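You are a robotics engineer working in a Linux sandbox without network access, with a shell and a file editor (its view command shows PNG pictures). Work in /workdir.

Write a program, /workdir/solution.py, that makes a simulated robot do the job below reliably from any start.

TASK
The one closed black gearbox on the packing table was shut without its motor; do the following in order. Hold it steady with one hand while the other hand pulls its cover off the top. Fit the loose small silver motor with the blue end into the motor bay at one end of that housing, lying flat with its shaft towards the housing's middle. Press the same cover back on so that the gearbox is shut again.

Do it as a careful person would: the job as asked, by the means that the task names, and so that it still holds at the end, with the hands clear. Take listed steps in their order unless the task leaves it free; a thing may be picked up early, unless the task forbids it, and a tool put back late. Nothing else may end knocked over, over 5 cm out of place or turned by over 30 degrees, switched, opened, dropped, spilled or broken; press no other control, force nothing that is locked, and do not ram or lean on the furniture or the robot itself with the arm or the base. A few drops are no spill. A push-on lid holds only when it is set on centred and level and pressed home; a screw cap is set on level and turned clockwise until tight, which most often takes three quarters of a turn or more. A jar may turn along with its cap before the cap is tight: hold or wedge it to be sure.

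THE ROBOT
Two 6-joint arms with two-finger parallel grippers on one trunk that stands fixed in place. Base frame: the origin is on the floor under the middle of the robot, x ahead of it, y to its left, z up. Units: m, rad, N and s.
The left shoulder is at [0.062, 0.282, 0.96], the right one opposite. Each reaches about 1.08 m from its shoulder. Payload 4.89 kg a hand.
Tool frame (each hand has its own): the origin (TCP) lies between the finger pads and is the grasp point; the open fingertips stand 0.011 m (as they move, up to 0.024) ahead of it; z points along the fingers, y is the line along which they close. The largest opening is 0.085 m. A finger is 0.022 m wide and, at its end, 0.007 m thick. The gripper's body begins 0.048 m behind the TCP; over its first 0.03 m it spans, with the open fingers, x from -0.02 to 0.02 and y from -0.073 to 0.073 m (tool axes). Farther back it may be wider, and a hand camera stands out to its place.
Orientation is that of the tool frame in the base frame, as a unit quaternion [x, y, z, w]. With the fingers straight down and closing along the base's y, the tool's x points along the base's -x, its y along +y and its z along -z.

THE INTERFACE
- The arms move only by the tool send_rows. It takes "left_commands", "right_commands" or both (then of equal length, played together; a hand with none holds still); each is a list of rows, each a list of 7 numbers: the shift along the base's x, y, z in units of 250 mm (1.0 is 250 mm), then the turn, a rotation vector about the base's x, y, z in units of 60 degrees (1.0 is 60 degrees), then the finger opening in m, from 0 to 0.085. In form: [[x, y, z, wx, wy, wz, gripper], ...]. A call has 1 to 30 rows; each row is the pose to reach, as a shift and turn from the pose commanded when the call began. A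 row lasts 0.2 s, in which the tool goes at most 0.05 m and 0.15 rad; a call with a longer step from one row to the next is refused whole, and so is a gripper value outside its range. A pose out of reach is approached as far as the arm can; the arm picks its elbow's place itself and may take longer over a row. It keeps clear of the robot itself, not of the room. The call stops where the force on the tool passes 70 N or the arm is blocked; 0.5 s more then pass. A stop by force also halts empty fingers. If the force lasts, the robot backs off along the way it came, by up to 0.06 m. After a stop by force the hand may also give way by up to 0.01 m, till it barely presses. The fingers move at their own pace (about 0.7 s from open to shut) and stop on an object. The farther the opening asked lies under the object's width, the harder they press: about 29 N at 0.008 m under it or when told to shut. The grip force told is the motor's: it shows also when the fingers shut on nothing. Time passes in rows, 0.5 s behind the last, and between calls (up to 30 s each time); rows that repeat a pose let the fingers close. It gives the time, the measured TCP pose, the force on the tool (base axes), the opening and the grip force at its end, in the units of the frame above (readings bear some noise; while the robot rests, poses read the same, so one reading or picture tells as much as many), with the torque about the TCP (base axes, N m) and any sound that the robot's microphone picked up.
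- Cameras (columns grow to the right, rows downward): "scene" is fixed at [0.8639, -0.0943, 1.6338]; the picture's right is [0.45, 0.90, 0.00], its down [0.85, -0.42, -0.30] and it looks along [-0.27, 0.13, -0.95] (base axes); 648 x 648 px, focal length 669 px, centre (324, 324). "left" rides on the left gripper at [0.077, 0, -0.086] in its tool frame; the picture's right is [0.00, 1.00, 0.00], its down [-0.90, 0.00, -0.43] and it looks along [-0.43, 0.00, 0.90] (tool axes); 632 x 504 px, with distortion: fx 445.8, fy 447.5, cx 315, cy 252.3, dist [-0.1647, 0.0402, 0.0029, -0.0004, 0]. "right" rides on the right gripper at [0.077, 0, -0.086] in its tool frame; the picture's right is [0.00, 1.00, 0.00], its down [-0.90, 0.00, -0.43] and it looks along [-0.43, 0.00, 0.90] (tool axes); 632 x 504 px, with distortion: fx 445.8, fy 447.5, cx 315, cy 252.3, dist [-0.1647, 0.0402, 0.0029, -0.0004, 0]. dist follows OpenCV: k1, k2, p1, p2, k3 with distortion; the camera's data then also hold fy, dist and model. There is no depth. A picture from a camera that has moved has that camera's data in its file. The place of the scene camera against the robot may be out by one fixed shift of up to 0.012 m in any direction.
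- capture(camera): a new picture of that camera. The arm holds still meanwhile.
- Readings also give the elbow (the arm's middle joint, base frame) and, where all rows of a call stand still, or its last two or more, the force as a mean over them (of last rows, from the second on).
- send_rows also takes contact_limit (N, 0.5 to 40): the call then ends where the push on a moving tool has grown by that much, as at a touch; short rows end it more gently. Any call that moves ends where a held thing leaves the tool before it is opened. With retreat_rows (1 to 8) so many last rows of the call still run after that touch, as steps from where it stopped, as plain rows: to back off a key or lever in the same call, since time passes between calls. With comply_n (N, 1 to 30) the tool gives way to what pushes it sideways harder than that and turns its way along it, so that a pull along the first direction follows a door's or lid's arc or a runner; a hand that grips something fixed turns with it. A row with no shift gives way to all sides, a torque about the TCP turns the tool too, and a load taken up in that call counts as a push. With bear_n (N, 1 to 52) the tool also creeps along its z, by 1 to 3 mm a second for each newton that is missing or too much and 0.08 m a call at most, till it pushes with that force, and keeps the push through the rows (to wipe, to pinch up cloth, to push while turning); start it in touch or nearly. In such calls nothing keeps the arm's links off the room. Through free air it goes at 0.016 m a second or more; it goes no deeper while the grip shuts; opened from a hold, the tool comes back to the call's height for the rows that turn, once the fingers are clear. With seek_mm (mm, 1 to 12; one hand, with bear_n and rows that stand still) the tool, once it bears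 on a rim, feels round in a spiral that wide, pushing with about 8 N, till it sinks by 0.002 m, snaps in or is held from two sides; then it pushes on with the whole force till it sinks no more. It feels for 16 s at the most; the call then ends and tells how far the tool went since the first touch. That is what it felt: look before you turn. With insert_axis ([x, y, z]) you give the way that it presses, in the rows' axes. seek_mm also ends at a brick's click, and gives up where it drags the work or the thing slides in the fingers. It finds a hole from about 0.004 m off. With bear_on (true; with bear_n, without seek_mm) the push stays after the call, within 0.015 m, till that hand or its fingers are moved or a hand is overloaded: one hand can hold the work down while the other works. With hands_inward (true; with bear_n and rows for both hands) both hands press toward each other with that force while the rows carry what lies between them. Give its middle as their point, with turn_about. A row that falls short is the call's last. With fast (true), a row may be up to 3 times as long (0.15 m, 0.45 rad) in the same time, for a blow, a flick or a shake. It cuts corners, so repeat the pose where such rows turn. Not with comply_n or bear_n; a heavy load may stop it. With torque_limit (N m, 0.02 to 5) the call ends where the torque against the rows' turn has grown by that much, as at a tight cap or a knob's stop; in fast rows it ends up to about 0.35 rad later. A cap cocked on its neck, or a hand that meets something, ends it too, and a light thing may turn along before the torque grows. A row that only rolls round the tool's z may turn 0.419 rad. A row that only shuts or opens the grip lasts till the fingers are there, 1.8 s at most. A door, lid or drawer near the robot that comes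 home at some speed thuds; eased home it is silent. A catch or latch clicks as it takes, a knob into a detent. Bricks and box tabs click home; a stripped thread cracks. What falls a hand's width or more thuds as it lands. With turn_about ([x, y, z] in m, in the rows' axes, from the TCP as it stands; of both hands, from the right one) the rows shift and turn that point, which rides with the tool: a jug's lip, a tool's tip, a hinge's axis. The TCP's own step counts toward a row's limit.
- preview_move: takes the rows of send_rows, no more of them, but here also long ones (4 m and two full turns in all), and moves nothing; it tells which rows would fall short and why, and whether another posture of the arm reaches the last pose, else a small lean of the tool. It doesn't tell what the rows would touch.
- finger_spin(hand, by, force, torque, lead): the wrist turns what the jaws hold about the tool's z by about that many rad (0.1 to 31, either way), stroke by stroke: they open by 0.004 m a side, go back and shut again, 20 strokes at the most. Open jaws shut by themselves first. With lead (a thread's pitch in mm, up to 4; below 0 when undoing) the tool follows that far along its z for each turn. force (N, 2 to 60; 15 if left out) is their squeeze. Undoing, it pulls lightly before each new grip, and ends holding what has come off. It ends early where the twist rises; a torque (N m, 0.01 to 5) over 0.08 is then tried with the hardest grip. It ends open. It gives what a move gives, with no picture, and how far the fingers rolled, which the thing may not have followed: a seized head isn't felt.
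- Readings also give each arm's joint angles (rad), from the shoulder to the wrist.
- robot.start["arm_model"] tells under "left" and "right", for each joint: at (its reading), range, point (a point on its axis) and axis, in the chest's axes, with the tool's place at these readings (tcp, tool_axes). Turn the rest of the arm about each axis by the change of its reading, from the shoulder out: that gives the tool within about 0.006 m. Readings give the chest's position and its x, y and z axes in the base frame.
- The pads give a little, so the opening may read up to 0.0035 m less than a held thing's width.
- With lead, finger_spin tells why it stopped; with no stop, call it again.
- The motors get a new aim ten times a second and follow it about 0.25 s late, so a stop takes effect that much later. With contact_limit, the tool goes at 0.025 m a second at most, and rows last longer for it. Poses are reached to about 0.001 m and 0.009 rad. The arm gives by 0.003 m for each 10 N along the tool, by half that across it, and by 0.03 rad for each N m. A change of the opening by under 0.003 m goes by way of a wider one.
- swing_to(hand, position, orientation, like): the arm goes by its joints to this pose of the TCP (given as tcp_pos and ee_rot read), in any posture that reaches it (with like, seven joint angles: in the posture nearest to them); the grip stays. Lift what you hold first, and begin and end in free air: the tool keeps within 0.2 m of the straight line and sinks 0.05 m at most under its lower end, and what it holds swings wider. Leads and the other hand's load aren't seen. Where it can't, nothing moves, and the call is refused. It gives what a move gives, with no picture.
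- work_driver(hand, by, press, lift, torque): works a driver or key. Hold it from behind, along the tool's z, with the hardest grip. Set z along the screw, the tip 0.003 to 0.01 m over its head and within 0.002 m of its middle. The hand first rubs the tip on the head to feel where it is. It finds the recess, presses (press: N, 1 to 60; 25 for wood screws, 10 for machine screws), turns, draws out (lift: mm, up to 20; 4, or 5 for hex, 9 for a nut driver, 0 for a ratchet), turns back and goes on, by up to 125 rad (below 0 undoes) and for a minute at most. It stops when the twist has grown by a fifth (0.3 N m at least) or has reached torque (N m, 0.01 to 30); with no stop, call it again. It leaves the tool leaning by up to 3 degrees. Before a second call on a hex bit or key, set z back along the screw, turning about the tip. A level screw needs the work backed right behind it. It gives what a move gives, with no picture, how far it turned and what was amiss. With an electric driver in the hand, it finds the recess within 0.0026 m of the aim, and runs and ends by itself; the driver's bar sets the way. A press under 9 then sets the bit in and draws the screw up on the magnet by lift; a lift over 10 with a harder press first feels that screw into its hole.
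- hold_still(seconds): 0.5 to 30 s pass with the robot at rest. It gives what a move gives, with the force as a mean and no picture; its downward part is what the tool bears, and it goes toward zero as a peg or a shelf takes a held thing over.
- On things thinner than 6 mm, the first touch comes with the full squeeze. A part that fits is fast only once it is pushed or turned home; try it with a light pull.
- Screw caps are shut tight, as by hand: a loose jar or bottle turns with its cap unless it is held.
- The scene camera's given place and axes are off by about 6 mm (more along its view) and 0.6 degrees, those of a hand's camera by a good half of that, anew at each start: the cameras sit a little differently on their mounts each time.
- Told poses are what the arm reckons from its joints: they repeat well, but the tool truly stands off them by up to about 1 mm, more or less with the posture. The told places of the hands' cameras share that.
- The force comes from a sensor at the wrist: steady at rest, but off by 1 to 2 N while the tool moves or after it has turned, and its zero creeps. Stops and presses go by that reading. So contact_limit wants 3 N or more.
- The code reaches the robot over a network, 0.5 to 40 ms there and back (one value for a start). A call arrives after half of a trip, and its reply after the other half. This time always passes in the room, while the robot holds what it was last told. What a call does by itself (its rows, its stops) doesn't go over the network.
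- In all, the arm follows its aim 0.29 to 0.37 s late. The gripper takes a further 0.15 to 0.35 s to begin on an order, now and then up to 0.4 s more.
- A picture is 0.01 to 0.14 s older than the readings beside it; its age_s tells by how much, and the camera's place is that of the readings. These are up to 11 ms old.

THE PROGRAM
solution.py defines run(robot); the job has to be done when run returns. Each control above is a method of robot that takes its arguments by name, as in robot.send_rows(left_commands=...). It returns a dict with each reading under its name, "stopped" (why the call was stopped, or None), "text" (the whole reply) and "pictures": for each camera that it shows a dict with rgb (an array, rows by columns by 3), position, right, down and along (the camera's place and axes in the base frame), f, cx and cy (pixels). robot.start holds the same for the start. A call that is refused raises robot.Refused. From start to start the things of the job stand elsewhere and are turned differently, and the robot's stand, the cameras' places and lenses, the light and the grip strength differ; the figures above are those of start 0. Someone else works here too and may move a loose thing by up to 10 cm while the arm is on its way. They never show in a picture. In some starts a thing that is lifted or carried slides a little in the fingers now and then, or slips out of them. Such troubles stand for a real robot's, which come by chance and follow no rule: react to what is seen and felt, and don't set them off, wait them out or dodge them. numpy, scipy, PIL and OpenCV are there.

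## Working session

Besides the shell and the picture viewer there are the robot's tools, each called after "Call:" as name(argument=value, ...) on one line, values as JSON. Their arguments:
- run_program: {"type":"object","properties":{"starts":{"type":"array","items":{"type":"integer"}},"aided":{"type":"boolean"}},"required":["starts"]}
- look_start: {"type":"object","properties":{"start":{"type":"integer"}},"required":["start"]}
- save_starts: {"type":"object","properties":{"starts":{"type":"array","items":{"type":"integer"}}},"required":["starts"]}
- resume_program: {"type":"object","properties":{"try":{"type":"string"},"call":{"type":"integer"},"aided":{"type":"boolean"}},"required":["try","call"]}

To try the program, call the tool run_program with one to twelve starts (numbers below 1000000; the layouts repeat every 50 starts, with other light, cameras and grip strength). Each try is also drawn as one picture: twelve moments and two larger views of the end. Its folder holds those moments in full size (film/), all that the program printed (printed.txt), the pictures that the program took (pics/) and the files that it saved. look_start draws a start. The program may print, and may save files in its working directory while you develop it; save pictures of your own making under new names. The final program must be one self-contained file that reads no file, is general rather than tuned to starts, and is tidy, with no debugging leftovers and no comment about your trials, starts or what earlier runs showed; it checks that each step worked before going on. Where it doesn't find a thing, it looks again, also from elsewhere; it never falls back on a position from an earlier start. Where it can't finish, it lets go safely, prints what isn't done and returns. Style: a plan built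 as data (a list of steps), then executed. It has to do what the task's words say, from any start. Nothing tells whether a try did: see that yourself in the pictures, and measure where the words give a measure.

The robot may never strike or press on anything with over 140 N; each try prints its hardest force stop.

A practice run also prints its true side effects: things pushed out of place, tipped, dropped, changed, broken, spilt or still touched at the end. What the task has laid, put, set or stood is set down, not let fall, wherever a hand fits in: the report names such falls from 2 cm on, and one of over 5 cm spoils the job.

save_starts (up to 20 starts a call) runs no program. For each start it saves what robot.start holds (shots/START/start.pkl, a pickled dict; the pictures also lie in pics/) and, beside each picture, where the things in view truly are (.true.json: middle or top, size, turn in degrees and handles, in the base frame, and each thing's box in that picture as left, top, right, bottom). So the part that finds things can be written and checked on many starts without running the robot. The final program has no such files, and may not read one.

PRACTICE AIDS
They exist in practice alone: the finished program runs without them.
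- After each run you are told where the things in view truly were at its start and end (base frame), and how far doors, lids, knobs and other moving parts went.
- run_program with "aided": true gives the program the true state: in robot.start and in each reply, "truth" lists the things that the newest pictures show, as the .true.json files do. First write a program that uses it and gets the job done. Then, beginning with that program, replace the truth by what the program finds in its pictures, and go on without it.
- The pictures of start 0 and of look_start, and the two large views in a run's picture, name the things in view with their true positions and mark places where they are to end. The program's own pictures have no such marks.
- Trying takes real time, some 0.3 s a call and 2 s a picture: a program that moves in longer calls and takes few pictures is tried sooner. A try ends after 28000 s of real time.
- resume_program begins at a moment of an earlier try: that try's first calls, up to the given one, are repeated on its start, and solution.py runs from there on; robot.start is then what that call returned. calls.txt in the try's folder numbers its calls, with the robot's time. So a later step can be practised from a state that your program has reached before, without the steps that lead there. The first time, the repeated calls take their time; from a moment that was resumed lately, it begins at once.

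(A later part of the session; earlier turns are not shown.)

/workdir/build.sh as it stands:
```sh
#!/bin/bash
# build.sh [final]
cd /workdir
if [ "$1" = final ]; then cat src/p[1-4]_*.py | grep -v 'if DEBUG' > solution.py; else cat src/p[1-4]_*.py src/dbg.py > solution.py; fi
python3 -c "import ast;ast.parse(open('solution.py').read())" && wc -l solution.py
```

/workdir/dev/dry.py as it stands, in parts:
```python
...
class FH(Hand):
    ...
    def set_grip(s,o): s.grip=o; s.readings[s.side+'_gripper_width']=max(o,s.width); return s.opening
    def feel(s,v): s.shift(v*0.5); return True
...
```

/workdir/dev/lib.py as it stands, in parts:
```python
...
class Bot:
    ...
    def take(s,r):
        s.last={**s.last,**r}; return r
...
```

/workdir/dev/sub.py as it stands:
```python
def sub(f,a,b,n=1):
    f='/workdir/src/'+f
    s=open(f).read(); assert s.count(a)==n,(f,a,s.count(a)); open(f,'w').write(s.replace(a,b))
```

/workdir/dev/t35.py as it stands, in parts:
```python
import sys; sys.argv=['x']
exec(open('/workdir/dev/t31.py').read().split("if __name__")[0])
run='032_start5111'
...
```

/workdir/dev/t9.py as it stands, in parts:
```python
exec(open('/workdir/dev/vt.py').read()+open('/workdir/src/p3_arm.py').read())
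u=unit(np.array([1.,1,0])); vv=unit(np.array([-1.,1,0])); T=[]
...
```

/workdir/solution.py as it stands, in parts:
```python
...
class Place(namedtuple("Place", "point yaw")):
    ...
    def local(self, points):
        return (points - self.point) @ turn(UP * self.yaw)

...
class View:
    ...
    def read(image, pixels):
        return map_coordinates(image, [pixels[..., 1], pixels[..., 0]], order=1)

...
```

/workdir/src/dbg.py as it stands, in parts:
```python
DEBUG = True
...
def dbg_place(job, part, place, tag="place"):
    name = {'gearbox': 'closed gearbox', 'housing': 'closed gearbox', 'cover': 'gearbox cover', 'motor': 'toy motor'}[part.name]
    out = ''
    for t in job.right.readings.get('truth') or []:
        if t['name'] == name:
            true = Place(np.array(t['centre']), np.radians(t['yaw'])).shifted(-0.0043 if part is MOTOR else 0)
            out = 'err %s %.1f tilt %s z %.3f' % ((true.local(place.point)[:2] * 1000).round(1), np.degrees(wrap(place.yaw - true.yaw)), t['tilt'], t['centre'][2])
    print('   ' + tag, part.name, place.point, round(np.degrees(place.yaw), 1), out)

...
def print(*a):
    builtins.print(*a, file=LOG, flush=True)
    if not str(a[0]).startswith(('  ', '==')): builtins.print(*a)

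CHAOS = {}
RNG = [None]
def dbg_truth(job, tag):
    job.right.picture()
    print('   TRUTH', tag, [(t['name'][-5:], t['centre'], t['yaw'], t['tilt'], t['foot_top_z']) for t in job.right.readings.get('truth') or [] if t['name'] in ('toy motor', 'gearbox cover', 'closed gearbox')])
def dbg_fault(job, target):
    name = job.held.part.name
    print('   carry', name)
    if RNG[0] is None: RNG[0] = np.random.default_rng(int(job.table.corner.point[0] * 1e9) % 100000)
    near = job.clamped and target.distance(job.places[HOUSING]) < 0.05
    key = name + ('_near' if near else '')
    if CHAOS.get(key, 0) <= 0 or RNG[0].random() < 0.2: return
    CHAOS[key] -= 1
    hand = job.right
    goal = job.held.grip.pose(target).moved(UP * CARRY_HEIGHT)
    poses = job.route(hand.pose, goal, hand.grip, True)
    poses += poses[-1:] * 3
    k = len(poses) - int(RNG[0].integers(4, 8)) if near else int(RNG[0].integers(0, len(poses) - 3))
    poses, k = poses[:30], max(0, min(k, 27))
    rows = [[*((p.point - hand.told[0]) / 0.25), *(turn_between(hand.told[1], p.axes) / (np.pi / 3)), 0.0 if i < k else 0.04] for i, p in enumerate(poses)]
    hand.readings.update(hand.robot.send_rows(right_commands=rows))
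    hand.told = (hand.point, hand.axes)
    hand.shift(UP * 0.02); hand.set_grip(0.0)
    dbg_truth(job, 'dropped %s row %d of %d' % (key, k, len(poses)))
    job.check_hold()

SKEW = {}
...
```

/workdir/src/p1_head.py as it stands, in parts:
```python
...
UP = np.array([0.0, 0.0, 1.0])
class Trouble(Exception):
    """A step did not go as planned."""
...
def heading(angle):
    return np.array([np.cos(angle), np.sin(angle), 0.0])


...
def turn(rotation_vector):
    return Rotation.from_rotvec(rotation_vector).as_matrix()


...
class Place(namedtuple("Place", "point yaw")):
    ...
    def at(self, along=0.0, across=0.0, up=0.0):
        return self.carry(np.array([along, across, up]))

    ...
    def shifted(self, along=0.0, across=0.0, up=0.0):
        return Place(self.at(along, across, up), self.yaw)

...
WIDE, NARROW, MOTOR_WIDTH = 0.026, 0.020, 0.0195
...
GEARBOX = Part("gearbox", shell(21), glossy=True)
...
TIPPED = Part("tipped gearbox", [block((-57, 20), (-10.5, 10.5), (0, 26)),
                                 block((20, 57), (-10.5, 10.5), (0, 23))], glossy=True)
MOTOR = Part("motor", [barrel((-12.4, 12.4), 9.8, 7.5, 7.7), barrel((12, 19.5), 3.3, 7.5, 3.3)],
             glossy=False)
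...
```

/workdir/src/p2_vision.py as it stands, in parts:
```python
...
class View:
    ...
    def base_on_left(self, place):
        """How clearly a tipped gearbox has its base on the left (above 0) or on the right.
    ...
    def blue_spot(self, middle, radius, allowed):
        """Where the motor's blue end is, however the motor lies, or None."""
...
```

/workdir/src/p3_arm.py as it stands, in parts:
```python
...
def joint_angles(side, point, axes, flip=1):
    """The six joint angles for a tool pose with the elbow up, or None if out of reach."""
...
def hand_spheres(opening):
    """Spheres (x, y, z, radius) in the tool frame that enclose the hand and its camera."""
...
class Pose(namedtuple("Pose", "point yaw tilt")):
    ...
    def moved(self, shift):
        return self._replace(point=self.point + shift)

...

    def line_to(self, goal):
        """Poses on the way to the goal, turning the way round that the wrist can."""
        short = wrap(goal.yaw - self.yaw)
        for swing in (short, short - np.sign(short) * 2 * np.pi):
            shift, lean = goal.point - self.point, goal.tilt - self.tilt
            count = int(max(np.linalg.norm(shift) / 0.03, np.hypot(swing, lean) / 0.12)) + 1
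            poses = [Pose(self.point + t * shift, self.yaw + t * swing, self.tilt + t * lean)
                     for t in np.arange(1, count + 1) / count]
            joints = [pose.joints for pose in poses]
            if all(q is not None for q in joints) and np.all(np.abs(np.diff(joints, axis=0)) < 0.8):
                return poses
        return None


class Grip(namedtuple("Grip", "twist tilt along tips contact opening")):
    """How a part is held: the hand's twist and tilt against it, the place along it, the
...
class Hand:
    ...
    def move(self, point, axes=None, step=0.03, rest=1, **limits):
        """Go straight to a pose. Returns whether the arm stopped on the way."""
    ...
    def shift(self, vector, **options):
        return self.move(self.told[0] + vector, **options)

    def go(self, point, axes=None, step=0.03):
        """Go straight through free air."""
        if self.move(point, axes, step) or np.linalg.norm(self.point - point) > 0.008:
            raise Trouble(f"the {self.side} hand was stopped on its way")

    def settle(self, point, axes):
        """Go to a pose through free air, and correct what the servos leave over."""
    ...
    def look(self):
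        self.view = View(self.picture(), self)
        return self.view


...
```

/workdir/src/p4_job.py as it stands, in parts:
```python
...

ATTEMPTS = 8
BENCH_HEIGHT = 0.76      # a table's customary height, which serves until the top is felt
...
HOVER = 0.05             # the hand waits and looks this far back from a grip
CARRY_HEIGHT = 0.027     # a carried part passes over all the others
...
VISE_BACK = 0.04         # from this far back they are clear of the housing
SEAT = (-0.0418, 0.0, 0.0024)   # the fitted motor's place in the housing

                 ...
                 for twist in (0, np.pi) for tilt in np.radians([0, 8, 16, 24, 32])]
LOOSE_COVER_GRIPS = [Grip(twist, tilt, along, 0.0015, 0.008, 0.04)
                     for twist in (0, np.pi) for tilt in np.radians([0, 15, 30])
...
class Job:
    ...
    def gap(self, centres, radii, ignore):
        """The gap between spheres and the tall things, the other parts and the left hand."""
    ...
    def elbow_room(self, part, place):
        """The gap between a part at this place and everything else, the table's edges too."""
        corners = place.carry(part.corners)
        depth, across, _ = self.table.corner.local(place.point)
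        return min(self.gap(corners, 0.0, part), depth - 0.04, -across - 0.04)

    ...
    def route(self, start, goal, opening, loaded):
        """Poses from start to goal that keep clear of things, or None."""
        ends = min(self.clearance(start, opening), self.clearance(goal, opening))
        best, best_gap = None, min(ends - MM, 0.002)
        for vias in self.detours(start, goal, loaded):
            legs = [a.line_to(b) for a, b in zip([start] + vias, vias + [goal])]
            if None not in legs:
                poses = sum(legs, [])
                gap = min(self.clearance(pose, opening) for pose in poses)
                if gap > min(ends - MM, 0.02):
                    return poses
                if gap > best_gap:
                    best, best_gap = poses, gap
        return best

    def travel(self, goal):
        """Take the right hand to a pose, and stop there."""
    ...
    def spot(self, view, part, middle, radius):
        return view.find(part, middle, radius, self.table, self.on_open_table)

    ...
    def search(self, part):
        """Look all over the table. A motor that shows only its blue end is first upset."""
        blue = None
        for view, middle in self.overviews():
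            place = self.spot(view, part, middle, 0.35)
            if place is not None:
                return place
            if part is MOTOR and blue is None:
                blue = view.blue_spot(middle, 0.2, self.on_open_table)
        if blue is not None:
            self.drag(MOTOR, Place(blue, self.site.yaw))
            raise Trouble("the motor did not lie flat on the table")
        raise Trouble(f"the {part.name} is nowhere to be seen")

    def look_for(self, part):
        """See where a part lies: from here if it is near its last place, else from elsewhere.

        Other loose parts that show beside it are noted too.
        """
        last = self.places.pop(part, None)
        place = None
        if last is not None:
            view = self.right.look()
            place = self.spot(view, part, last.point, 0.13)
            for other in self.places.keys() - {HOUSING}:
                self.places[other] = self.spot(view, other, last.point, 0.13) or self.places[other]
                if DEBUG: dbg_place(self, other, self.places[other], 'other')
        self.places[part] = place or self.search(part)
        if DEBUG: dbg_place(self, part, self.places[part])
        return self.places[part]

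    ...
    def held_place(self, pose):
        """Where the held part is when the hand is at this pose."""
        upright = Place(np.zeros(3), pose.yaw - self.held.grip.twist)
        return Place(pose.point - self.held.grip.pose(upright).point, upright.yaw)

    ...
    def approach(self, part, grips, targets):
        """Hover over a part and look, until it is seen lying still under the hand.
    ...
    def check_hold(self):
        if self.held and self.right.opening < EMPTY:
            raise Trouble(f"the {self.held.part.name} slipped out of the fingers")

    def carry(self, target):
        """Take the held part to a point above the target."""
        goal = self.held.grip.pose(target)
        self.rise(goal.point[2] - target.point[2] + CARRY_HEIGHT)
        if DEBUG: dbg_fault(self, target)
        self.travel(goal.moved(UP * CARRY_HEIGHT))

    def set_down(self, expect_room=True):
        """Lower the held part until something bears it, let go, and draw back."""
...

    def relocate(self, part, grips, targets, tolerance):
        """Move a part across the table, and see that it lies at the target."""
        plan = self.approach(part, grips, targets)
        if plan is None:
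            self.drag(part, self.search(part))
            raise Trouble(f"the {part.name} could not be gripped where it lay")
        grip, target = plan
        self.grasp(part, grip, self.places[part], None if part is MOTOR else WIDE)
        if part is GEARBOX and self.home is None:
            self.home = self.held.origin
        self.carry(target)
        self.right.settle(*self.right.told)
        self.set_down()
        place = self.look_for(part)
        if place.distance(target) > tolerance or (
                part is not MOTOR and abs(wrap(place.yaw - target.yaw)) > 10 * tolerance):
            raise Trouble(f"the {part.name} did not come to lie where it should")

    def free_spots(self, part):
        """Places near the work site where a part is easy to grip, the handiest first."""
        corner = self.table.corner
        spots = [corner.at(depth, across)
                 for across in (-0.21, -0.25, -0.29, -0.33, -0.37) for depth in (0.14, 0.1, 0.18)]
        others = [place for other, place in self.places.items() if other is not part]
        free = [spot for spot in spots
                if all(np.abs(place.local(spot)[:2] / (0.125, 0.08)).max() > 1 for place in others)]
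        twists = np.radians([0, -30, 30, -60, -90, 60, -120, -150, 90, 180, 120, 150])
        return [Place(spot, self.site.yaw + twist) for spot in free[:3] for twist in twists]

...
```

```bash
cd /workdir && cat > /tmp/patch.py <<'EOF'
import sys; sys.path.insert(0,'/workdir/dev')
from sub import sub
J='p4_job.py'
sub(J,'''LOOSE_COVER_GRIPS = ''','''TIPPED_GRIPS = [Grip(twist, tilt, 0.0, 0.017, 0.023, 0.045)
                for twist in (0, np.pi) for tilt in np.radians([0, 12, 24])]
LOOSE_COVER_GRIPS = ''')
sub(J,'''SEAT = (-0.0418''','''OVER_BALANCE = 0.87      # leaned this far, a gearbox on its side falls on to its base
SEAT = (-0.0418''')
sub(J,'''        """Look all over the table. A motor that shows only its blue end is first upset."""
        blue = None
''','''        """Look all over the table. A part that does not lie flat is first seen to."""
        blue = tipped = None
''')
sub(J,'''                blue = view.blue_spot(middle, 0.2, self.on_open_table)
        if blue is not None:
''','''                blue = view.blue_spot(middle, 0.2, self.on_open_table)
            if part is GEARBOX and tipped is None:
                tipped = self.spot(view, TIPPED, middle, 0.35)
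        self.right_if_tipped(tipped)
        if blue is not None:
''')
sub(J,'''        last = self.places.pop(part, None)
        place = None
        if last is not None:
            view = self.right.look()
            place = self.spot(view, part, last.point, 0.13)
''','''        last = self.places.pop(part, None)
        if part is GEARBOX:
            last = self.places.pop(TIPPED, last)
        place = None
        if last is not None:
            view = self.right.look()
            place = self.spot(view, part, last.point, 0.13)
            if part is GEARBOX and place is None:
                self.right_if_tipped(self.spot(view, TIPPED, last.point, 0.13))
''')
sub(J,'''    def relocate(self, part, grips, targets, tolerance):
        """Move a part across the table, and see that it lies at the target."""
        plan = self.approach(part, grips, targets)
''','''    def take(self, part, grips, targets):
        """Pick a part up and carry it to a point above one of the targets, which is returned."""
        plan = self.approach(part, grips, targets)
''')
sub(J,'''None if part is MOTOR else WIDE)
        if part is GEARBOX and self.home is None:
            self.home = self.held.origin
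        self.carry(target)
        self.right.settle(*self.right.told)
''','''None if part is MOTOR else part.width)
        if part is GEARBOX and self.home is None:
            self.home = self.held.origin
        self.carry(target)
        return target

    def relocate(self, part, grips, targets, tolerance):
        """Move a part across the table, and see that it lies at the target."""
        target = self.take(part, grips, targets)
        self.right.settle(*self.right.told)
''')
sub(J,'''    def free_spots(self, part):''','''    def right_if_tipped(self, place):
        """Lean a gearbox that lies on its side towards the robot, till it falls on its base."""
        if place is None:
            return
        hand = self.right
        self.places[TIPPED] = place
        target = self.take(TIPPED, TIPPED_GRIPS, [spot for spot in self.free_spots(TIPPED)
                                                  if spot.yaw == self.site.yaw])
        if DEBUG: print('   notch', hand.view.base_on_left(self.held.origin))
        if hand.view.base_on_left(self.held.origin) < 0.25:
            self.set_down()
            raise Trouble("it is not seen on which side the tipped gearbox has its base")
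        point, axes = hand.told
        edge = target.at(0, TIPPED.width / 2)
        lean = turn(-OVER_BALANCE * heading(target.yaw))
        hand.move(edge + UP * 0.008 + lean @ (point - UP * CARRY_HEIGHT - edge), lean @ axes)
        hand.feel(-UP * 0.012)
        if DEBUG: print('   leaned', hand.point, hand.opening, hand.force)
        self.held = None
        hand.set_grip(TIPPED.width + 0.006)
        hand.shift(-HOVER * hand.axes[:, 2], step=0.005)
        hand.go(point + UP * 0.02, axes)
        self.places[GEARBOX] = target.shifted(0, WIDE)
        raise Trouble("the gearbox lay on its side")

    def free_spots(self, part):''')
sub('dbg.py',"{'gearbox': 'closed gearbox',","{'gearbox': 'closed gearbox', 'tipped gearbox': 'closed gearbox',")
EOF
python3 /tmp/patch.py && ./build.sh && cat dev/sum.sh
```

```text
1542 solution.py
#!/bin/bash
# sum.sh run : short digest of each log
for d in /workdir/runs/$1_start*; do echo "## $(basename $d): $(grep -c picture $d/log.txt) pics; $(grep -h 'rim\|motor top' $d/log.txt | awk '{ if ($1=="rim") printf "rim %.4f ", $2; else printf "top %.4f ", $3}') $(grep -h 'press\b.*\[' $d/log.txt | awk '{printf "p%s ", $2}') $(grep -h tug $d/log.txt | awk '{printf "t%.1f ", $2}') $(grep -c 'grasp' $d/log.txt) grasps"; grep -h 'SKEW\|held\|drag\|TRUTH\|^Could\|^Not\|^Look\|>>' $d/log.txt | grep -v 'CONTACT\|pop\|snap' | cut -c1-270; done
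```

Call:
run_program(starts=[5111], aided=true)

```text
start 5111: the program ran to its end; ended at 312 s after 189 calls; force stops 0; side effects: none; picture: runs/033_start5111/film.png
truly, at the start (base frame, m): closed gearbox middle [0.693, -0.056, 0.765], turned 45.0 degrees; toy motor middle [0.791, 0.056, 0.768], turned -129.0 degrees; motor bay top [0.666, -0.084, 0.762], turned 45.0 degrees; top left spares cabinet drawer middle [0.861, 0.148, 1.008], slid to 0.0 (shut 0.0, open 0.125); second left spares cabinet drawer middle [0.861, 0.148, 0.935], slid to 0.0 (shut 0.0, open 0.125); third left spares cabinet drawer middle [0.861, 0.148, 0.862], slid to 0.0 (shut 0.0, open 0.125); second second spares cabinet drawer middle [0.929, 0.079, 0.935], slid to 0.0 (shut 0.0, open 0.125); bottom left spares cabinet drawer middle [0.861, 0.148, 0.789], slid to 0.0 (shut 0.0, open 0.125); gearbox cover middle [0.693, -0.056, 0.776], turned 45.0 degrees; third second spares cabinet drawer middle [0.929, 0.079, 0.862], slid to 0.0 (shut 0.0, open 0.125); bottom second spares cabinet drawer middle [0.929, 0.079, 0.789], slid to 0.0 (shut 0.0, open 0.125)
truly, at the end (base frame, m): closed gearbox middle [0.693, -0.054, 0.765], turned 45.0 degrees; toy motor middle [0.666, -0.08, 0.77], turned 46.0 degrees; motor bay top [0.666, -0.082, 0.762], turned 45.0 degrees; gearbox cover middle [0.693, -0.054, 0.776], turned 45.0 degrees; second left spares cabinet drawer middle [0.861, 0.148, 0.935], slid to 0.0 (shut 0.0, open 0.125); third left spares cabinet drawer middle [0.861, 0.148, 0.862], slid to 0.0 (shut 0.0, open 0.125); second second spares cabinet drawer middle [0.929, 0.079, 0.935], slid to 0.0 (shut 0.0, open 0.125); third second spares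 cabinet drawer middle [0.929, 0.079, 0.862], slid to 0.0 (shut 0.0, open 0.125); top left spares cabinet drawer middle [0.861, 0.148, 1.008], slid to 0.0 (shut 0.0, open 0.125); bottom left spares cabinet drawer middle [0.861, 0.148, 0.789], slid to 0.0 (shut 0.0, open 0.125); bottom second spares cabinet drawer middle [0.929, 0.079, 0.789], slid to 0.0 (shut 0.0, open 0.125); second third spares cabinet drawer middle [0.998, 0.011, 0.935], slid to 0.0 (shut 0.0, open 0.125); bottom right spares cabinet drawer middle [1.067, -0.058, 0.789], slid to 0.0 (shut 0.0, open 0.125)
truly, parts that move: top left spares cabinet drawer slides from 0 (shut) to 125 (open) mm: 0 at the start, 0 to 0 on the way, 0 at the end; second left spares cabinet drawer slides from 0 (shut) to 125 (open) mm: 0 at the start, 0 to 0 on the way, 0 at the end; third left spares cabinet drawer slides from 0 (shut) to 125 (open) mm: 0 at the start, 0 to 0 on the way, 0 at the end; second second spares cabinet drawer slides from 0 (shut) to 125 (open) mm: 0 at the start, 0 to 0 on the way, 0 at the end; bottom left spares cabinet drawer slides from 0 (shut) to 125 (open) mm: 0 at the start, 0 to 0 on the way, 0 at the end; third second spares cabinet drawer slides from 0 (shut) to 125 (open) mm: 0 at the start, 0 to 0 on the way, 0 at the end; bottom second spares cabinet drawer slides from 0 (shut) to 125 (open) mm: 0 at the start, 0 to 0 on the way, 0 at the end; second third spares cabinet drawer slides from 0 (shut) to 125 (open) mm: 0 at the start, 0 to 0 on the way, 0 at the end
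Could not bring the gearbox to the holding hand: the gearbox slipped out of the fingers.
The motor is fitted and the gearbox is shut.
```

```bash
cd /workdir && sed -n '/bring the gearbox/,/hold the housing/p' runs/033_start5111/log.txt | cut -c1-200 | head -60
```

```text
== bring the gearbox to the holding hand 52.3
   picture 7 58.1
   cand gearbox [ 0.6906 -0.0553  0.76  ] 44.9 like 0.92 0.92 match 1.00 share 1.00 True
   cand motor [ 0.7252 -0.0203  0.76  ] 222.9 like 0.76 0.78 match 0.40 share 1.00 False
   cand motor [ 0.6589 -0.0858  0.76  ] 314.8 like 0.66 0.64 match 0.44 share 1.00 False
   cand motor [ 0.704  -0.0426  0.76  ] 145.2 like 0.54 0.53 match 0.23 share 1.00 False
   other motor [0.7917 0.0589 0.76  ] 230.8 err [ 1.6 -1.3] -0.2 tilt 0 z 0.768
   place gearbox [ 0.6906 -0.0553  0.76  ] 44.9 err [-1.2  2.2] -0.1 tilt 0 z 0.765
   grasp gearbox [ 0.     0.    -0.01   0.003  0.012  0.05 ] 0.026 err [-0.0002  0.0001 -0.0002]
   carry gearbox
   >> 71.4 right stopped in row 10 (right hand): the held thing left the tool; the commanded pose is now the measured one [0.6275 0.1024 0.8133] 0.0
Could not bring the gearbox to the holding hand: the gearbox slipped out of the fingers.
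== clear the work site 71.4
== bring the gearbox to the holding hand 76.1
   picture 8 78.9
   cand gearbox [0.6681 0.0116 0.76  ] 68.4 like 0.42 0.41 match 0.94 share 0.47 False
   cand gearbox [0.6756 0.0306 0.76  ] 68.4 like 0.34 0.35 match 0.43 share 0.63 False
   cand tipped gearbox [0.6687 0.0105 0.76  ] 430.7 like 0.41 0.39 match 0.53 share 0.46 False
   cand tipped gearbox [0.6726 0.0217 0.76  ] 252.6 like 0.35 0.36 match 0.28 share 0.55 False
   cand motor [0.6887 0.054  0.76  ] 245.9 like 0.75 0.76 match 0.38 share 1.00 False
   cand motor [0.6762 0.0229 0.76  ] -22.0 like 0.61 0.55 match 0.32 share 0.96 False
   other motor [0.7917 0.0589 0.76  ] 230.8 err [ 1.6 -1.3] -0.2 tilt 0 z 0.768
   picture 9 86.9
   cand gearbox [0.6671 0.0115 0.76  ] 68.5 like 0.84 0.86 match 0.99 share 1.00 True
   place gearbox [0.6671 0.0115 0.76  ] 68.5 err [-1.5  2.5] -0.5 tilt 0 z 0.765
   picture 10 92.3
   cand gearbox [0.6684 0.0125 0.76  ] 68.4 like 0.89 0.86 match 0.99 share 1.00 True
   cand motor [0.6859 0.0591 0.76  ] 248.6 like 0.76 0.75 match 0.41 share 1.00 False
   cand motor [ 0.6514 -0.028   0.76  ] 338.7 like 0.68 0.63 match 0.46 share 1.00 False
   cand motor [0.6762 0.0306 0.76  ] 171.0 like 0.55 0.55 match 0.22 share 1.00 False
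   other motor [0.7917 0.0589 0.76  ] 230.8 err [ 1.6 -1.3] -0.2 tilt 0 z 0.768
   place gearbox [0.6684 0.0125 0.76  ] 68.4 err [-0.1  1.7] -0.6 tilt 0 z 0.765
   grasp gearbox [ 0.     0.    -0.01   0.003  0.012  0.05 ] 0.026 err [-0.0001 -0.0003  0.0003]
   carry gearbox
   >> 115.2 right stopped in row 6 (right hand): CONTACT's line [0.5761 0.2505 0.7872] 0.026
   down gearbox 0.5
   picture 11 118.6
   cand gearbox [0.5709 0.2561 0.76  ] 134.5 like 0.45 0.46 match 0.91 share 0.87 True
   cand motor [0.5987 0.2262 0.76  ] 45.0 like 0.66 0.64 match 0.44 share 1.00 False
   cand motor [0.5685 0.2569 0.76  ] 43.1 like 0.54 0.56 match 0.26 share 0.75 False
   other motor [0.7917 0.0589 0.76  ] 230.8 err [ 1.6 -1.3] -0.2 tilt 0 z 0.768
   place gearbox [0.5709 0.2561 0.76  ] 134.5 err [-2.   0.7] -0.5 tilt 0 z 0.765
== hold the housing 118.6
```

```bash
cd /workdir && cat > /tmp/patch.py <<'EOF'
import sys; sys.path.insert(0,'/workdir/dev')
from sub import sub
sub('dbg.py',"""    near = job.clamped and""","""    if name == 'gearbox' and CHAOS.get('tip_home' if job.motor_fitted else 'tip', 0) > 0:
        CHAOS['tip_home' if job.motor_fitted else 'tip'] -= 1
        return dbg_tip(job, target)
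    near = job.clamped and""")
open('/workdir/src/dbg.py','a').write('''
def dbg_tip(job, target):
    hand, rng = job.right, RNG[0]
    poses = [hand.pose] + job.route(hand.pose, job.held.grip.pose(target).moved(UP * CARRY_HEIGHT), hand.grip, True)
    for _ in range(200):
        pose = poses[int(rng.integers(0, len(poses)))]
        place = job.held_place(pose)
        R = turn(heading(place.yaw) * rng.choice([-1, 1]) * np.radians(63))
        point, axes = place.point + R @ (pose.point - place.point), R @ pose.axes
        sp = hand_spheres(0.03)
        if (joint_angles('right', point, axes) is not None and joint_angles('right', point - 0.05 * axes[:, 2], axes) is not None and job.table.corner.local(place.point)[1] < -0.08
            and min(job.gap(p + sp[:, :3] @ axes.T, sp[:, 3], None) for p in (point, point - 0.05 * axes[:, 2])) > 0.01 and job.elbow_room(GEARBOX, place.shifted(up=-CARRY_HEIGHT)) > 0.025): break
    else:
        print('   SKEW no tip'); return
    job.travel(pose)
    hand.move(point, axes)
    hand.set_grip(0.032)
    hand.shift(-0.05 * axes[:, 2], step=0.006)
    hand.move(pose.point + UP * 0.03, pose.axes)
    hand.set_grip(0.0)
    dbg_truth(job, 'tipped')
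    job.check_hold()
''')
sub('p3_arm.py','''    def line_to(self, goal):''','''    def line_to(self, goal, step):''')
sub('p3_arm.py','''np.linalg.norm(shift) / 0.03, np.hypot''','''np.linalg.norm(shift) / step, np.hypot''')
sub('p4_job.py','''            legs = [a.line_to(b) for a, b in zip([start] + vias, vias + [goal])]
''','''            legs = [a.line_to(b, 0.015 if loaded else 0.03)
                    for a, b in zip([start] + vias, vias + [goal])]
''')
sub('p4_job.py','''        """Poses from start to goal that keep clear of things, or None."""''','''        """Poses from start to goal that keep clear of things, or None. A load goes slowly."""''')
EOF
python3 /tmp/patch.py && grep -n "line_to" src/*.py dev/*.py; ./build.sh && echo "CHAOS.update(tip=1, tip_home=1)" >> solution.py && tail -3 solution.py
```

```text
src/p3_arm.py:64:    def line_to(self, goal, step):
src/p4_job.py:106:            legs = [a.line_to(b, 0.015 if loaded else 0.03)
dev/t32.py:14:    legs=[a.line_to(b) for a,b in zip([start]+vias,vias+[goal])]
1568 solution.py
    dbg_truth(job, 'tipped')
    job.check_hold()
CHAOS.update(tip=1, tip_home=1)
```

Call:
run_program(starts=[5111,5434,5506,5615], aided=true)

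```text
start 5111: the program ran to its end; ended at 379 s after 231 calls; force stops 0; side effects: none; picture: runs/034_start5111/film.png
truly, at the start (base frame, m): closed gearbox middle [0.693, -0.056, 0.765], turned 45.0 degrees; toy motor middle [0.791, 0.056, 0.768], turned -129.0 degrees; motor bay top [0.666, -0.084, 0.762], turned 45.0 degrees; top left spares cabinet drawer middle [0.861, 0.148, 1.008], slid to 0.0 (shut 0.0, open 0.125); second left spares cabinet drawer middle [0.861, 0.148, 0.935], slid to 0.0 (shut 0.0, open 0.125); third left spares cabinet drawer middle [0.861, 0.148, 0.862], slid to 0.0 (shut 0.0, open 0.125); second second spares cabinet drawer middle [0.929, 0.079, 0.935], slid to 0.0 (shut 0.0, open 0.125); bottom left spares cabinet drawer middle [0.861, 0.148, 0.789], slid to 0.0 (shut 0.0, open 0.125); gearbox cover middle [0.693, -0.056, 0.776], turned 45.0 degrees; third second spares cabinet drawer middle [0.929, 0.079, 0.862], slid to 0.0 (shut 0.0, open 0.125); bottom second spares cabinet drawer middle [0.929, 0.079, 0.789], slid to 0.0 (shut 0.0, open 0.125)
truly, at the end (base frame, m): closed gearbox middle [0.693, -0.054, 0.765], turned 45.0 degrees; toy motor middle [0.666, -0.081, 0.77], turned 45.0 degrees; motor bay top [0.665, -0.082, 0.762], turned 45.0 degrees; gearbox cover middle [0.693, -0.054, 0.776], turned 45.0 degrees; second left spares cabinet drawer middle [0.861, 0.148, 0.935], slid to 0.0 (shut 0.0, open 0.125); third left spares cabinet drawer middle [0.861, 0.148, 0.862], slid to 0.0 (shut 0.0, open 0.125); second second spares cabinet drawer middle [0.929, 0.079, 0.935], slid to 0.0 (shut 0.0, open 0.125); third second spares cabinet drawer middle [0.929, 0.079, 0.862], slid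 to 0.0 (shut 0.0, open 0.125); top left spares cabinet drawer middle [0.861, 0.148, 1.008], slid to 0.0 (shut 0.0, open 0.125); bottom left spares cabinet drawer middle [0.861, 0.148, 0.789], slid to 0.0 (shut 0.0, open 0.125); bottom second spares cabinet drawer middle [0.929, 0.079, 0.789], slid to 0.0 (shut 0.0, open 0.125); second third spares cabinet drawer middle [0.998, 0.011, 0.935], slid to 0.0 (shut 0.0, open 0.125); bottom right spares cabinet drawer middle [1.067, -0.058, 0.789], slid to 0.0 (shut 0.0, open 0.125)
truly, parts that move: top left spares cabinet drawer slides from 0 (shut) to 125 (open) mm: 0 at the start, 0 to 0 on the way, 0 at the end; second left spares cabinet drawer slides from 0 (shut) to 125 (open) mm: 0 at the start, 0 to 0 on the way, 0 at the end; third left spares cabinet drawer slides from 0 (shut) to 125 (open) mm: 0 at the start, 0 to 0 on the way, 0 at the end; second second spares cabinet drawer slides from 0 (shut) to 125 (open) mm: 0 at the start, 0 to 0 on the way, 0 at the end; bottom left spares cabinet drawer slides from 0 (shut) to 125 (open) mm: 0 at the start, 0 to 0 on the way, 0 at the end; third second spares cabinet drawer slides from 0 (shut) to 125 (open) mm: 0 at the start, 0 to 0 on the way, 0 at the end; bottom second spares cabinet drawer slides from 0 (shut) to 125 (open) mm: 0 at the start, 0 to 0 on the way, 0 at the end; second third spares cabinet drawer slides from 0 (shut) to 125 (open) mm: 0 at the start, 0 to 0 on the way, 0 at the end
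Could not bring the gearbox to the holding hand: the gearbox slipped out of the fingers.
Could not bring the gearbox to the holding hand: the gearbox slipped out of the fingers.
Could not put the gearbox back: the gearbox slipped out of the fingers.
The motor is fitted and the gearbox is shut.

start 5434: the program ran to its end; ended at 376 s after 235 calls; force stops 0; side effects: none; picture: runs/034_start5434/film.png
truly, at the start (base frame, m): closed gearbox middle [0.914, -0.277, 0.765], turned 45.0 degrees; toy motor middle [0.952, -0.173, 0.768], turned 102.0 degrees; motor bay top [0.886, -0.304, 0.762], turned 45.0 degrees; top left spares cabinet drawer middle [0.896, 0.112, 1.008], slid to 0.0 (shut 0.0, open 0.125); second left spares cabinet drawer middle [0.896, 0.112, 0.935], slid to 0.0 (shut 0.0, open 0.125); third left spares cabinet drawer middle [0.896, 0.112, 0.862], slid to 0.0 (shut 0.0, open 0.125); gearbox cover middle [0.914, -0.277, 0.776], turned 45.0 degrees; top second spares cabinet drawer middle [0.965, 0.044, 1.008], slid to 0.0 (shut 0.0, open 0.125); second second spares cabinet drawer middle [0.965, 0.044, 0.935], slid to 0.0 (shut 0.0, open 0.125); bottom left spares cabinet drawer middle [0.896, 0.112, 0.789], slid to 0.0 (shut 0.0, open 0.125)
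truly, at the end (base frame, m): closed gearbox middle [0.916, -0.275, 0.765], turned 45.0 degrees; toy motor middle [0.889, -0.303, 0.77], turned 45.0 degrees; motor bay top [0.889, -0.303, 0.762], turned 45.0 degrees; gearbox cover middle [0.916, -0.275, 0.776], turned 45.0 degrees; second right spares cabinet drawer middle [1.102, -0.093, 0.935], slid to 0.0 (shut 0.0, open 0.125); third right spares cabinet drawer middle [1.102, -0.093, 0.862], slid to 0.0 (shut 0.0, open 0.125); top right spares cabinet drawer middle [1.102, -0.093, 1.008], slid to 0.0 (shut 0.0, open 0.125); second third spares cabinet drawer middle [1.033, -0.025, 0.935], slid to 0.0 (shut 0.0, open 0.125); toothed rack middle [1.005, -0.054, 0.775], turned -29.0 degrees; third third spares cabinet drawer middle [1.033, -0.025, 0.862], slid to 0.0 (shut 0.0, open 0.125); top third spares cabinet drawer middle [1.033, -0.025, 1.008], slid to 0.0 (shut 0.0, open 0.125); bottom right spares cabinet drawer middle [1.102, -0.093, 0.789], slid to 0.0 (shut 0.0, open 0.125); bottom third spares cabinet drawer middle [1.033, -0.025, 0.789], slid to 0.0 (shut 0.0, open 0.125); toothed rack middle [1.033, -0.031, 0.775], turned -52.0 degrees; second second spares cabinet drawer middle [0.965, 0.044, 0.935], slid to 0.0 (shut 0.0, open 0.125); third second spares cabinet drawer middle [0.965, 0.044, 0.862], slid to 0.0 (shut 0.0, open 0.125)
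truly, parts that move: top left spares cabinet drawer slides from 0 (shut) to 125 (open) mm: 0 at the start, 0 to 0 on the way, 0 at the end; second left spares cabinet drawer slides from 0 (shut) to 125 (open) mm: 0 at the start, 0 to 0 on the way, 0 at the end; third left spares cabinet drawer slides from 0 (shut) to 125 (open) mm: 0 at the start, 0 to 0 on the way, 0 at the end; top second spares cabinet drawer slides from 0 (shut) to 125 (open) mm: 0 at the start, 0 to 0 on the way, 0 at the end; second second spares cabinet drawer slides from 0 (shut) to 125 (open) mm: 0 at the start, 0 to 0 on the way, 0 at the end; bottom left spares cabinet drawer slides from 0 (shut) to 125 (open) mm: 0 at the start, 0 to 0 on the way, 0 at the end; third second spares cabinet drawer slides from 0 (shut) to 125 (open) mm: 0 at the start, 0 to 0 on the way, 0 at the end; bottom second spares cabinet drawer slides from 0 (shut) to 125 (open) mm: 0 at the start, 0 to 0 on the way, 0 at the end
Could not bring the gearbox to the holding hand: the gearbox slipped out of the fingers.
Could not put the gearbox back: the gearbox slipped out of the fingers.
Could not put the gearbox back: the gearbox slipped out of the fingers.
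Could not put the gearbox back: the gearbox slipped out of the fingers.
The motor is fitted and the gearbox is shut.

start 5506: the program ran to its end; ended at 424 s after 256 calls; force stops 0; side effects: none; picture: runs/034_start5506/film.png
truly, at the start (base frame, m): closed gearbox middle [0.835, -0.057, 0.765], turned 45.0 degrees; toy motor middle [0.651, 0.012, 0.768], turned 8.0 degrees; motor bay top [0.808, -0.085, 0.762], turned 45.0 degrees; top left spares cabinet drawer middle [0.896, 0.253, 1.008], slid to 0.0 (shut 0.0, open 0.125); second left spares cabinet drawer middle [0.896, 0.253, 0.935], slid to 0.0 (shut 0.0, open 0.125); third left spares cabinet drawer middle [0.896, 0.253, 0.862], slid to 0.0 (shut 0.0, open 0.125); top second spares cabinet drawer middle [0.965, 0.185, 1.008], slid to 0.0 (shut 0.0, open 0.125); bottom left spares cabinet drawer middle [0.896, 0.253, 0.789], slid to 0.0 (shut 0.0, open 0.125); second second spares cabinet drawer middle [0.965, 0.185, 0.935], slid to 0.0 (shut 0.0, open 0.125); third second spares cabinet drawer middle [0.965, 0.185, 0.862], slid to 0.0 (shut 0.0, open 0.125); bottom second spares cabinet drawer middle [0.965, 0.185, 0.789], slid to 0.0 (shut 0.0, open 0.125); gearbox cover middle [0.835, -0.057, 0.776], turned 45.0 degrees; top third spares cabinet drawer middle [1.033, 0.116, 1.008], slid to 0.0 (shut 0.0, open 0.125); second third spares cabinet drawer middle [1.033, 0.116, 0.935], slid to 0.0 (shut 0.0, open 0.125)
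truly, at the end (base frame, m): closed gearbox middle [0.837, -0.058, 0.765], turned 45.0 degrees; toy motor middle [0.81, -0.084, 0.77], turned 45.0 degrees; motor bay top [0.809, -0.085, 0.762], turned 45.0 degrees; gearbox cover middle [0.837, -0.058, 0.776], turned 45.0 degrees; second third spares cabinet drawer middle [1.033, 0.116, 0.935], slid to 0.0 (shut 0.0, open 0.125); toothed rack middle [1.005, 0.087, 0.775], turned -29.0 degrees; third third spares cabinet drawer middle [1.033, 0.116, 0.862], slid to 0.0 (shut 0.0, open 0.125); second second spares cabinet drawer middle [0.965, 0.185, 0.935], slid to 0.0 (shut 0.0, open 0.125); top third spares cabinet drawer middle [1.033, 0.116, 1.008], slid to 0.0 (shut 0.0, open 0.125); third second spares cabinet drawer middle [0.965, 0.185, 0.862], slid to 0.0 (shut 0.0, open 0.125); top second spares cabinet drawer middle [0.965, 0.185, 1.008], slid to 0.0 (shut 0.0, open 0.125); third right spares cabinet drawer middle [1.102, 0.048, 0.862], slid to 0.0 (shut 0.0, open 0.125); bottom third spares cabinet drawer middle [1.033, 0.116, 0.789], slid to 0.0 (shut 0.0, open 0.125); toothed rack middle [1.033, 0.11, 0.775], turned -52.0 degrees; bottom second spares cabinet drawer middle [0.965, 0.185, 0.789], slid to 0.0 (shut 0.0, open 0.125); bottom right spares cabinet drawer middle [1.102, 0.048, 0.789], slid to 0.0 (shut 0.0, open 0.125)
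truly, parts that move: top left spares cabinet drawer slides from 0 (shut) to 125 (open) mm: 0 at the start, 0 to 0 on the way, 0 at the end; second left spares cabinet drawer slides from 0 (shut) to 125 (open) mm: 0 at the start, 0 to 0 on the way, 0 at the end; third left spares cabinet drawer slides from 0 (shut) to 125 (open) mm: 0 at the start, 0 to 0 on the way, 0 at the end; top second spares cabinet drawer slides from 0 (shut) to 125 (open) mm: 0 at the start, 0 to 0 on the way, 0 at the end; bottom left spares cabinet drawer slides from 0 (shut) to 125 (open) mm: 0 at the start, 0 to 0 on the way, 0 at the end; second second spares cabinet drawer slides from 0 (shut) to 125 (open) mm: 0 at the start, 0 to 0 on the way, 0 at the end; third second spares cabinet drawer slides from 0 (shut) to 125 (open) mm: 0 at the start, 0 to 0 on the way, 0 at the end; bottom second spares cabinet drawer slides from 0 (shut) to 125 (open) mm: 0 at the start, 0 to 0 on the way, 0 at the end
Could not bring the gearbox to the holding hand: the gearbox slipped out of the fingers.
Could not bring the gearbox to the holding hand: the gearbox slipped out of the fingers.
Could not put the motor into its bay: the motor does not go down into the bay.
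Could not put the gearbox back: the gearbox slipped out of the fingers.
Could not put the gearbox back: the gearbox slipped out of the fingers.
The motor is fitted and the gearbox is shut.

start 5615: the program ran to its end; ended at 382 s after 232 calls; force stops 0; side effects: none; picture: runs/034_start5615/film.png
truly, at the start (base frame, m): closed gearbox middle [0.711, -0.004, 0.765], turned 45.0 degrees; toy motor middle [0.604, 0.263, 0.768], turned -130.0 degrees; motor bay top [0.683, -0.031, 0.762], turned 45.0 degrees; gearbox cover middle [0.711, -0.004, 0.776], turned 45.0 degrees; top left spares cabinet drawer middle [0.896, 0.183, 1.008], slid to 0.0 (shut 0.0, open 0.125); second left spares cabinet drawer middle [0.896, 0.183, 0.935], slid to 0.0 (shut 0.0, open 0.125); third left spares cabinet drawer middle [0.896, 0.183, 0.862], slid to 0.0 (shut 0.0, open 0.125)
truly, at the end (base frame, m): closed gearbox middle [0.71, -0.004, 0.765], turned 45.0 degrees; toy motor middle [0.683, -0.031, 0.77], turned 44.0 degrees; motor bay top [0.683, -0.032, 0.762], turned 45.0 degrees; gearbox cover middle [0.71, -0.004, 0.776], turned 45.0 degrees; second left spares cabinet drawer middle [0.896, 0.183, 0.935], slid to 0.0 (shut 0.0, open 0.125); third left spares cabinet drawer middle [0.896, 0.183, 0.862], slid to 0.0 (shut 0.0, open 0.125); top left spares cabinet drawer middle [0.896, 0.183, 1.008], slid to 0.0 (shut 0.0, open 0.125); second second spares cabinet drawer middle [0.965, 0.114, 0.935], slid to 0.0 (shut 0.0, open 0.125); third second spares cabinet drawer middle [0.965, 0.114, 0.862], slid to 0.0 (shut 0.0, open 0.125); bottom left spares cabinet drawer middle [0.896, 0.183, 0.789], slid to 0.0 (shut 0.0, open 0.125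); top second spares cabinet drawer middle [0.965, 0.114, 1.008], slid to 0.0 (shut 0.0, open 0.125); bottom second spares cabinet drawer middle [0.965, 0.114, 0.789], slid to 0.0 (shut 0.0, open 0.125); second third spares cabinet drawer middle [1.033, 0.046, 0.935], slid to 0.0 (shut 0.0, open 0.125); third third spares cabinet drawer middle [1.033, 0.046, 0.862], slid to 0.0 (shut 0.0, open 0.125); top third spares cabinet drawer middle [1.033, 0.046, 1.008], slid to 0.0 (shut 0.0, open 0.125); bottom third spares cabinet drawer middle [1.033, 0.046, 0.789], slid to 0.0 (shut 0.0, open 0.125)
truly, parts that move: top left spares cabinet drawer slides from 0 (shut) to 125 (open) mm: 0 at the start, 0 to 0 on the way, 0 at the end; second left spares cabinet drawer slides from 0 (shut) to 125 (open) mm: 0 at the start, 0 to 0 on the way, 0 at the end; third left spares cabinet drawer slides from 0 (shut) to 125 (open) mm: 0 at the start, 0 to 0 on the way, 0 at the end; bottom left spares cabinet drawer slides from 0 (shut) to 125 (open) mm: 0 at the start, 0 to 0 on the way, 0 at the end; second second spares cabinet drawer slides from 0 (shut) to 125 (open) mm: 0 at the start, 0 to 0 on the way, 0 at the end; top second spares cabinet drawer slides from 0 (shut) to 125 (open) mm: 0 at the start, 0 to 0 on the way, 0 at the end; third second spares cabinet drawer slides from 0 (shut) to 125 (open) mm: 0 at the start, 0 to 0 on the way, 0 at the end; bottom second spares cabinet drawer slides from 0 (shut) to 125 (open) mm: 0 at the start, 0 to 0 on the way, 0 at the end
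Could not bring the gearbox to the holding hand: the gearbox slipped out of the fingers.
Could not put the gearbox back: the gearbox slipped out of the fingers.
The motor is fitted and the gearbox is shut.
```

```bash
cd /workdir && dev/sum.sh 034 | cut -c1-250; grep -h -B3 "left the tool" runs/034_start*/log.txt | cut -c1-150 | head -40
```

```text
## 034_start5111: 29 pics; rim 0.0113 top 0.0170  p0.5  t6.9  9 grasps
   TRUTH tipped [('arbox', [0.678, -0.003, 0.765], 61.0, 0, [0.76, 0.771]), ('motor', [0.791, 0.056, 0.768], -129.0, 0, [0.76, 0.775]), ('cover', [0.678, -0.003, 0.776], 61.0, 0, [0.771, 0.781])]
Could not bring the gearbox to the holding hand: the gearbox slipped out of the fingers.
   >> 111.4 right stopped in row 16 (right hand): the held thing left the tool; the commanded pose is now the measured one [0.6012 0.1802 0.8141] 0.0
Could not bring the gearbox to the holding hand: the gearbox slipped out of the fingers.
   held [ 0.  -0.3 -0.6  0.1 -0.3] 1.0
   TRUTH tipped [('arbox', [0.69, -0.039, 0.765], 53.0, 0, [0.76, 0.771]), ('motor', [0.668, -0.07, 0.77], 53.0, 0, [0.762, 0.777]), ('cover', [0.69, -0.039, 0.776], 53.0, 0, [0.771, 0.781])]
Could not put the gearbox back: the gearbox slipped out of the fingers.
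## 034_start5434: 30 pics; rim 0.0109 top 0.0170  p0.5  t3.5  10 grasps
   TRUTH tipped [('arbox', [0.798, -0.048, 0.765], 93.0, 0, [0.76, 0.771]), ('motor', [0.952, -0.173, 0.768], 102.0, 0, [0.76, 0.775]), ('cover', [0.798, -0.048, 0.776], 93.0, 0, [0.771, 0.781])]
Could not bring the gearbox to the holding hand: the gearbox slipped out of the fingers.
   held [-0.2 -0.1  1.   0.1  0.2] 0.99
Could not put the gearbox back: the gearbox slipped out of the fingers.
   >> 290.9 right stopped in row 2 (right hand): the held thing left the tool; the commanded pose is now the measured one [0.6115 0.212  0.8135] 0.0
Could not put the gearbox back: the gearbox slipped out of the fingers.
   >> 309.3 right stopped in row 1 (right hand): the held thing left the tool; the commanded pose is now the measured one [0.6119 0.2114 0.8137] 0.0
   >> 332.9 right stopped in row 11 (right hand): the held thing left the tool; the commanded pose is now the measured one [0.6859 0.0843 0.8142] 0.0
Could not put the gearbox back: the gearbox slipped out of the fingers.
## 034_start5506: 32 pics; rim 0.0172 rim 0.0114 top 0.0172  p0.5  t4.8  10 grasps
   TRUTH tipped [('arbox', [0.788, 0.009, 0.765], 60.0, 0, [0.76, 0.771]), ('motor', [0.651, 0.012, 0.768], 8.0, 0, [0.76, 0.775]), ('cover', [0.788, 0.009, 0.776], 60.0, 0, [0.771, 0.781])]
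Could not bring the gearbox to the holding hand: the gearbox slipped out of the fingers.
   >> 112.7 right stopped in row 26 (right hand): the held thing left the tool; the commanded pose is now the measured one [0.5694 0.2711 0.8135] 0.0
Could not bring the gearbox to the holding hand: the gearbox slipped out of the fingers.
Could not put the motor into its bay: the motor does not go down into the bay.
   held [ 0.2 -0.  -0.1 -0.1 -0.2] 1.0
Could not put the gearbox back: the gearbox slipped out of the fingers.
   >> 348.8 right stopped in row 2 (right hand): the held thing left the tool; the commanded pose is now the measured one [0.552  0.2928 0.8145] 0.0
   TRUTH tipped [('arbox', [0.599, 0.237, 0.765], 118.0, 0, [0.76, 0.771]), ('motor', [0.616, 0.203, 0.77], 118.0, 0, [0.762, 0.777]), ('cover', [0.599, 0.237, 0.776], 118.0, 0, [0.771, 0.781])]
Could not put the gearbox back: the gearbox slipped out of the fingers.
## 034_start5615: 32 pics; rim 0.0113 top 0.0171  p0.5  t4.1  8 grasps
   TRUTH tipped [('arbox', [0.707, -0.001, 0.765], 48.0, 0, [0.76, 0.771]), ('motor', [0.672, 0.096, 0.768], 135.0, 0, [0.76, 0.775]), ('cover', [0.707, -0.001, 0.776], 48.0, 0, [0.771, 0.781])]
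Could not bring the gearbox to the holding hand: the gearbox slipped out of the fingers.
   held [-0.5  0.2  1.1 -0.8 -0.1] 1.0
   TRUTH tipped [('arbox', [0.629, 0.159, 0.765], 99.0, 0, [0.76, 0.771]), ('motor', [0.635, 0.122, 0.77], 99.0, 0, [0.762, 0.777]), ('cover', [0.629, 0.159, 0.776], 99.0, 0, [0.771, 0.781])]
Could not put the gearbox back: the gearbox slipped out of the fingers.
   place gearbox [ 0.6761 -0.0017  0.7601] 61.0 err [0.2 2.3] -0.0 tilt 0 z 0.765
   grasp gearbox [ 0.     0.    -0.01   0.003  0.012  0.05 ] 0.026 err [ 0.0001 -0.0001  0.0001]
   carry gearbox
   >> 111.4 right stopped in row 16 (right hand): the held thing left the tool; the commanded pose is now the measured one [0.6012 0.1802 0.8141] 0.0
--
   grasp gearbox [ 0.     0.    -0.01   0.003  0.012  0.05 ] 0.026 err [-0.0002 -0.0002  0.0002]
Could not put the gearbox back: the gearbox slipped out of the fingers.
== put the gearbox back 290.0
   >> 290.9 right stopped in row 2 (right hand): the held thing left the tool; the commanded pose is now the measured one [0.6115 0.212  0.8135] 0.0
--
   grasp gearbox [ 0.     0.    -0.01   0.003  0.012  0.05 ] 0.026 err [-0.0004  0.      0.0002]
Could not put the gearbox back: the gearbox slipped out of the fingers.
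== put the gearbox back 308.6
   >> 309.3 right stopped in row 1 (right hand): the held thing left the tool; the commanded pose is now the measured one [0.6119 0.2114 0.8137] 0.0
--
   place gearbox [0.6028 0.2182 0.76  ] 135.8 err [-3.3  0.7] 0.8 tilt 0 z 0.765
   grasp gearbox [ 0.     0.    -0.01   0.003  0.012  0.05 ] 0.026 err [-0.0003 -0.0003  0.    ]
   carry gearbox
   >> 332.9 right stopped in row 11 (right hand): the held thing left the tool; the commanded pose is now the measured one [0.6859 0.0843 0.8142] 0.0
--
   place gearbox [0.7891 0.0086 0.7605] 59.7 err [ 0.2 -1.1] -0.3 tilt 0 z 0.765
   grasp gearbox [ 0.     0.    -0.01   0.003  0.012  0.05 ] 0.0261 err [0.0001 0.0002 0.0002]
   carry gearbox
   >> 112.7 right stopped in row 26 (right hand): the held thing left the tool; the commanded pose is now the measured one [0.5694 0.2711 0.8135] 0.0
--
   grasp gearbox [ 0.     0.    -0.01   0.003  0.012  0.05 ] 0.0261 err [ 0.0001 -0.0001  0.0002]
Could not put the gearbox back: the gearbox slipped out of the fingers.
== put the gearbox back 348.0
   >> 348.8 right stopped in row 2 (right hand): the held thing left the tool; the commanded pose is now the measured one [0.552  0.2928 0.8145] 0.0
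```

```bash
cd /workdir && python3 - <<'EOF'
s=open('src/dbg.py').read()
s=s[:s.index('def dbg_tip(')]+'''def dbg_tip(job, target):
    hand, rng = job.right, RNG[0]
    poses = [hand.pose] + job.route(hand.pose, job.held.grip.pose(target).moved(UP * CARRY_HEIGHT), hand.grip, True)
    for _ in range(200):
        pose = poses[int(rng.integers(0, len(poses)))]
        place = job.held_place(pose).shifted(up=-CARRY_HEIGHT)
        side = rng.choice([-1, 1])
        R, edge = turn(-side * heading(place.yaw) * np.radians(68)), place.at(0, side * 0.013)
        high = pose.point + UP * (0.012 - CARRY_HEIGHT)
        point, axes = edge + UP * 0.008 + R @ (high - edge), R @ pose.axes
        sp = hand_spheres(0.03)
        if (joint_angles('right', point, axes) is not None and joint_angles('right', point - 0.05 * axes[:, 2], axes) is not None and job.table.corner.local(place.point)[1] < -0.08
            and min(job.gap(p + sp[:, :3] @ axes.T, sp[:, 3], None) for p in (point, point - 0.05 * axes[:, 2])) > 0.01 and job.elbow_room(GEARBOX, place) > 0.025): break
    else:
        print('   SKEW no tip'); return
    job.travel(pose)
    hand.move(high - UP * 0.012, step=0.01)
    hand.set_grip(0.04); hand.move(high, rest=2); hand.set_grip(0.0)
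    hand.move(high + UP * 0.02)
    hand.move(point, axes, rest=2)
    hand.set_grip(0.03)
    hand.shift(-0.05 * axes[:, 2], step=0.006)
    hand.move(pose.point + UP * 0.03, pose.axes)
    hand.set_grip(0.0)
    dbg_truth(job, 'tipped')
    job.check_hold()
'''
open('src/dbg.py','w').write(s)
EOF
sed -i 's/^ATTEMPTS = 8/ATTEMPTS = 12/' src/p4_job.py && ./build.sh && echo "CHAOS.update(tip=2, tip_home=1)" >> solution.py
```

```text
1573 solution.py
```

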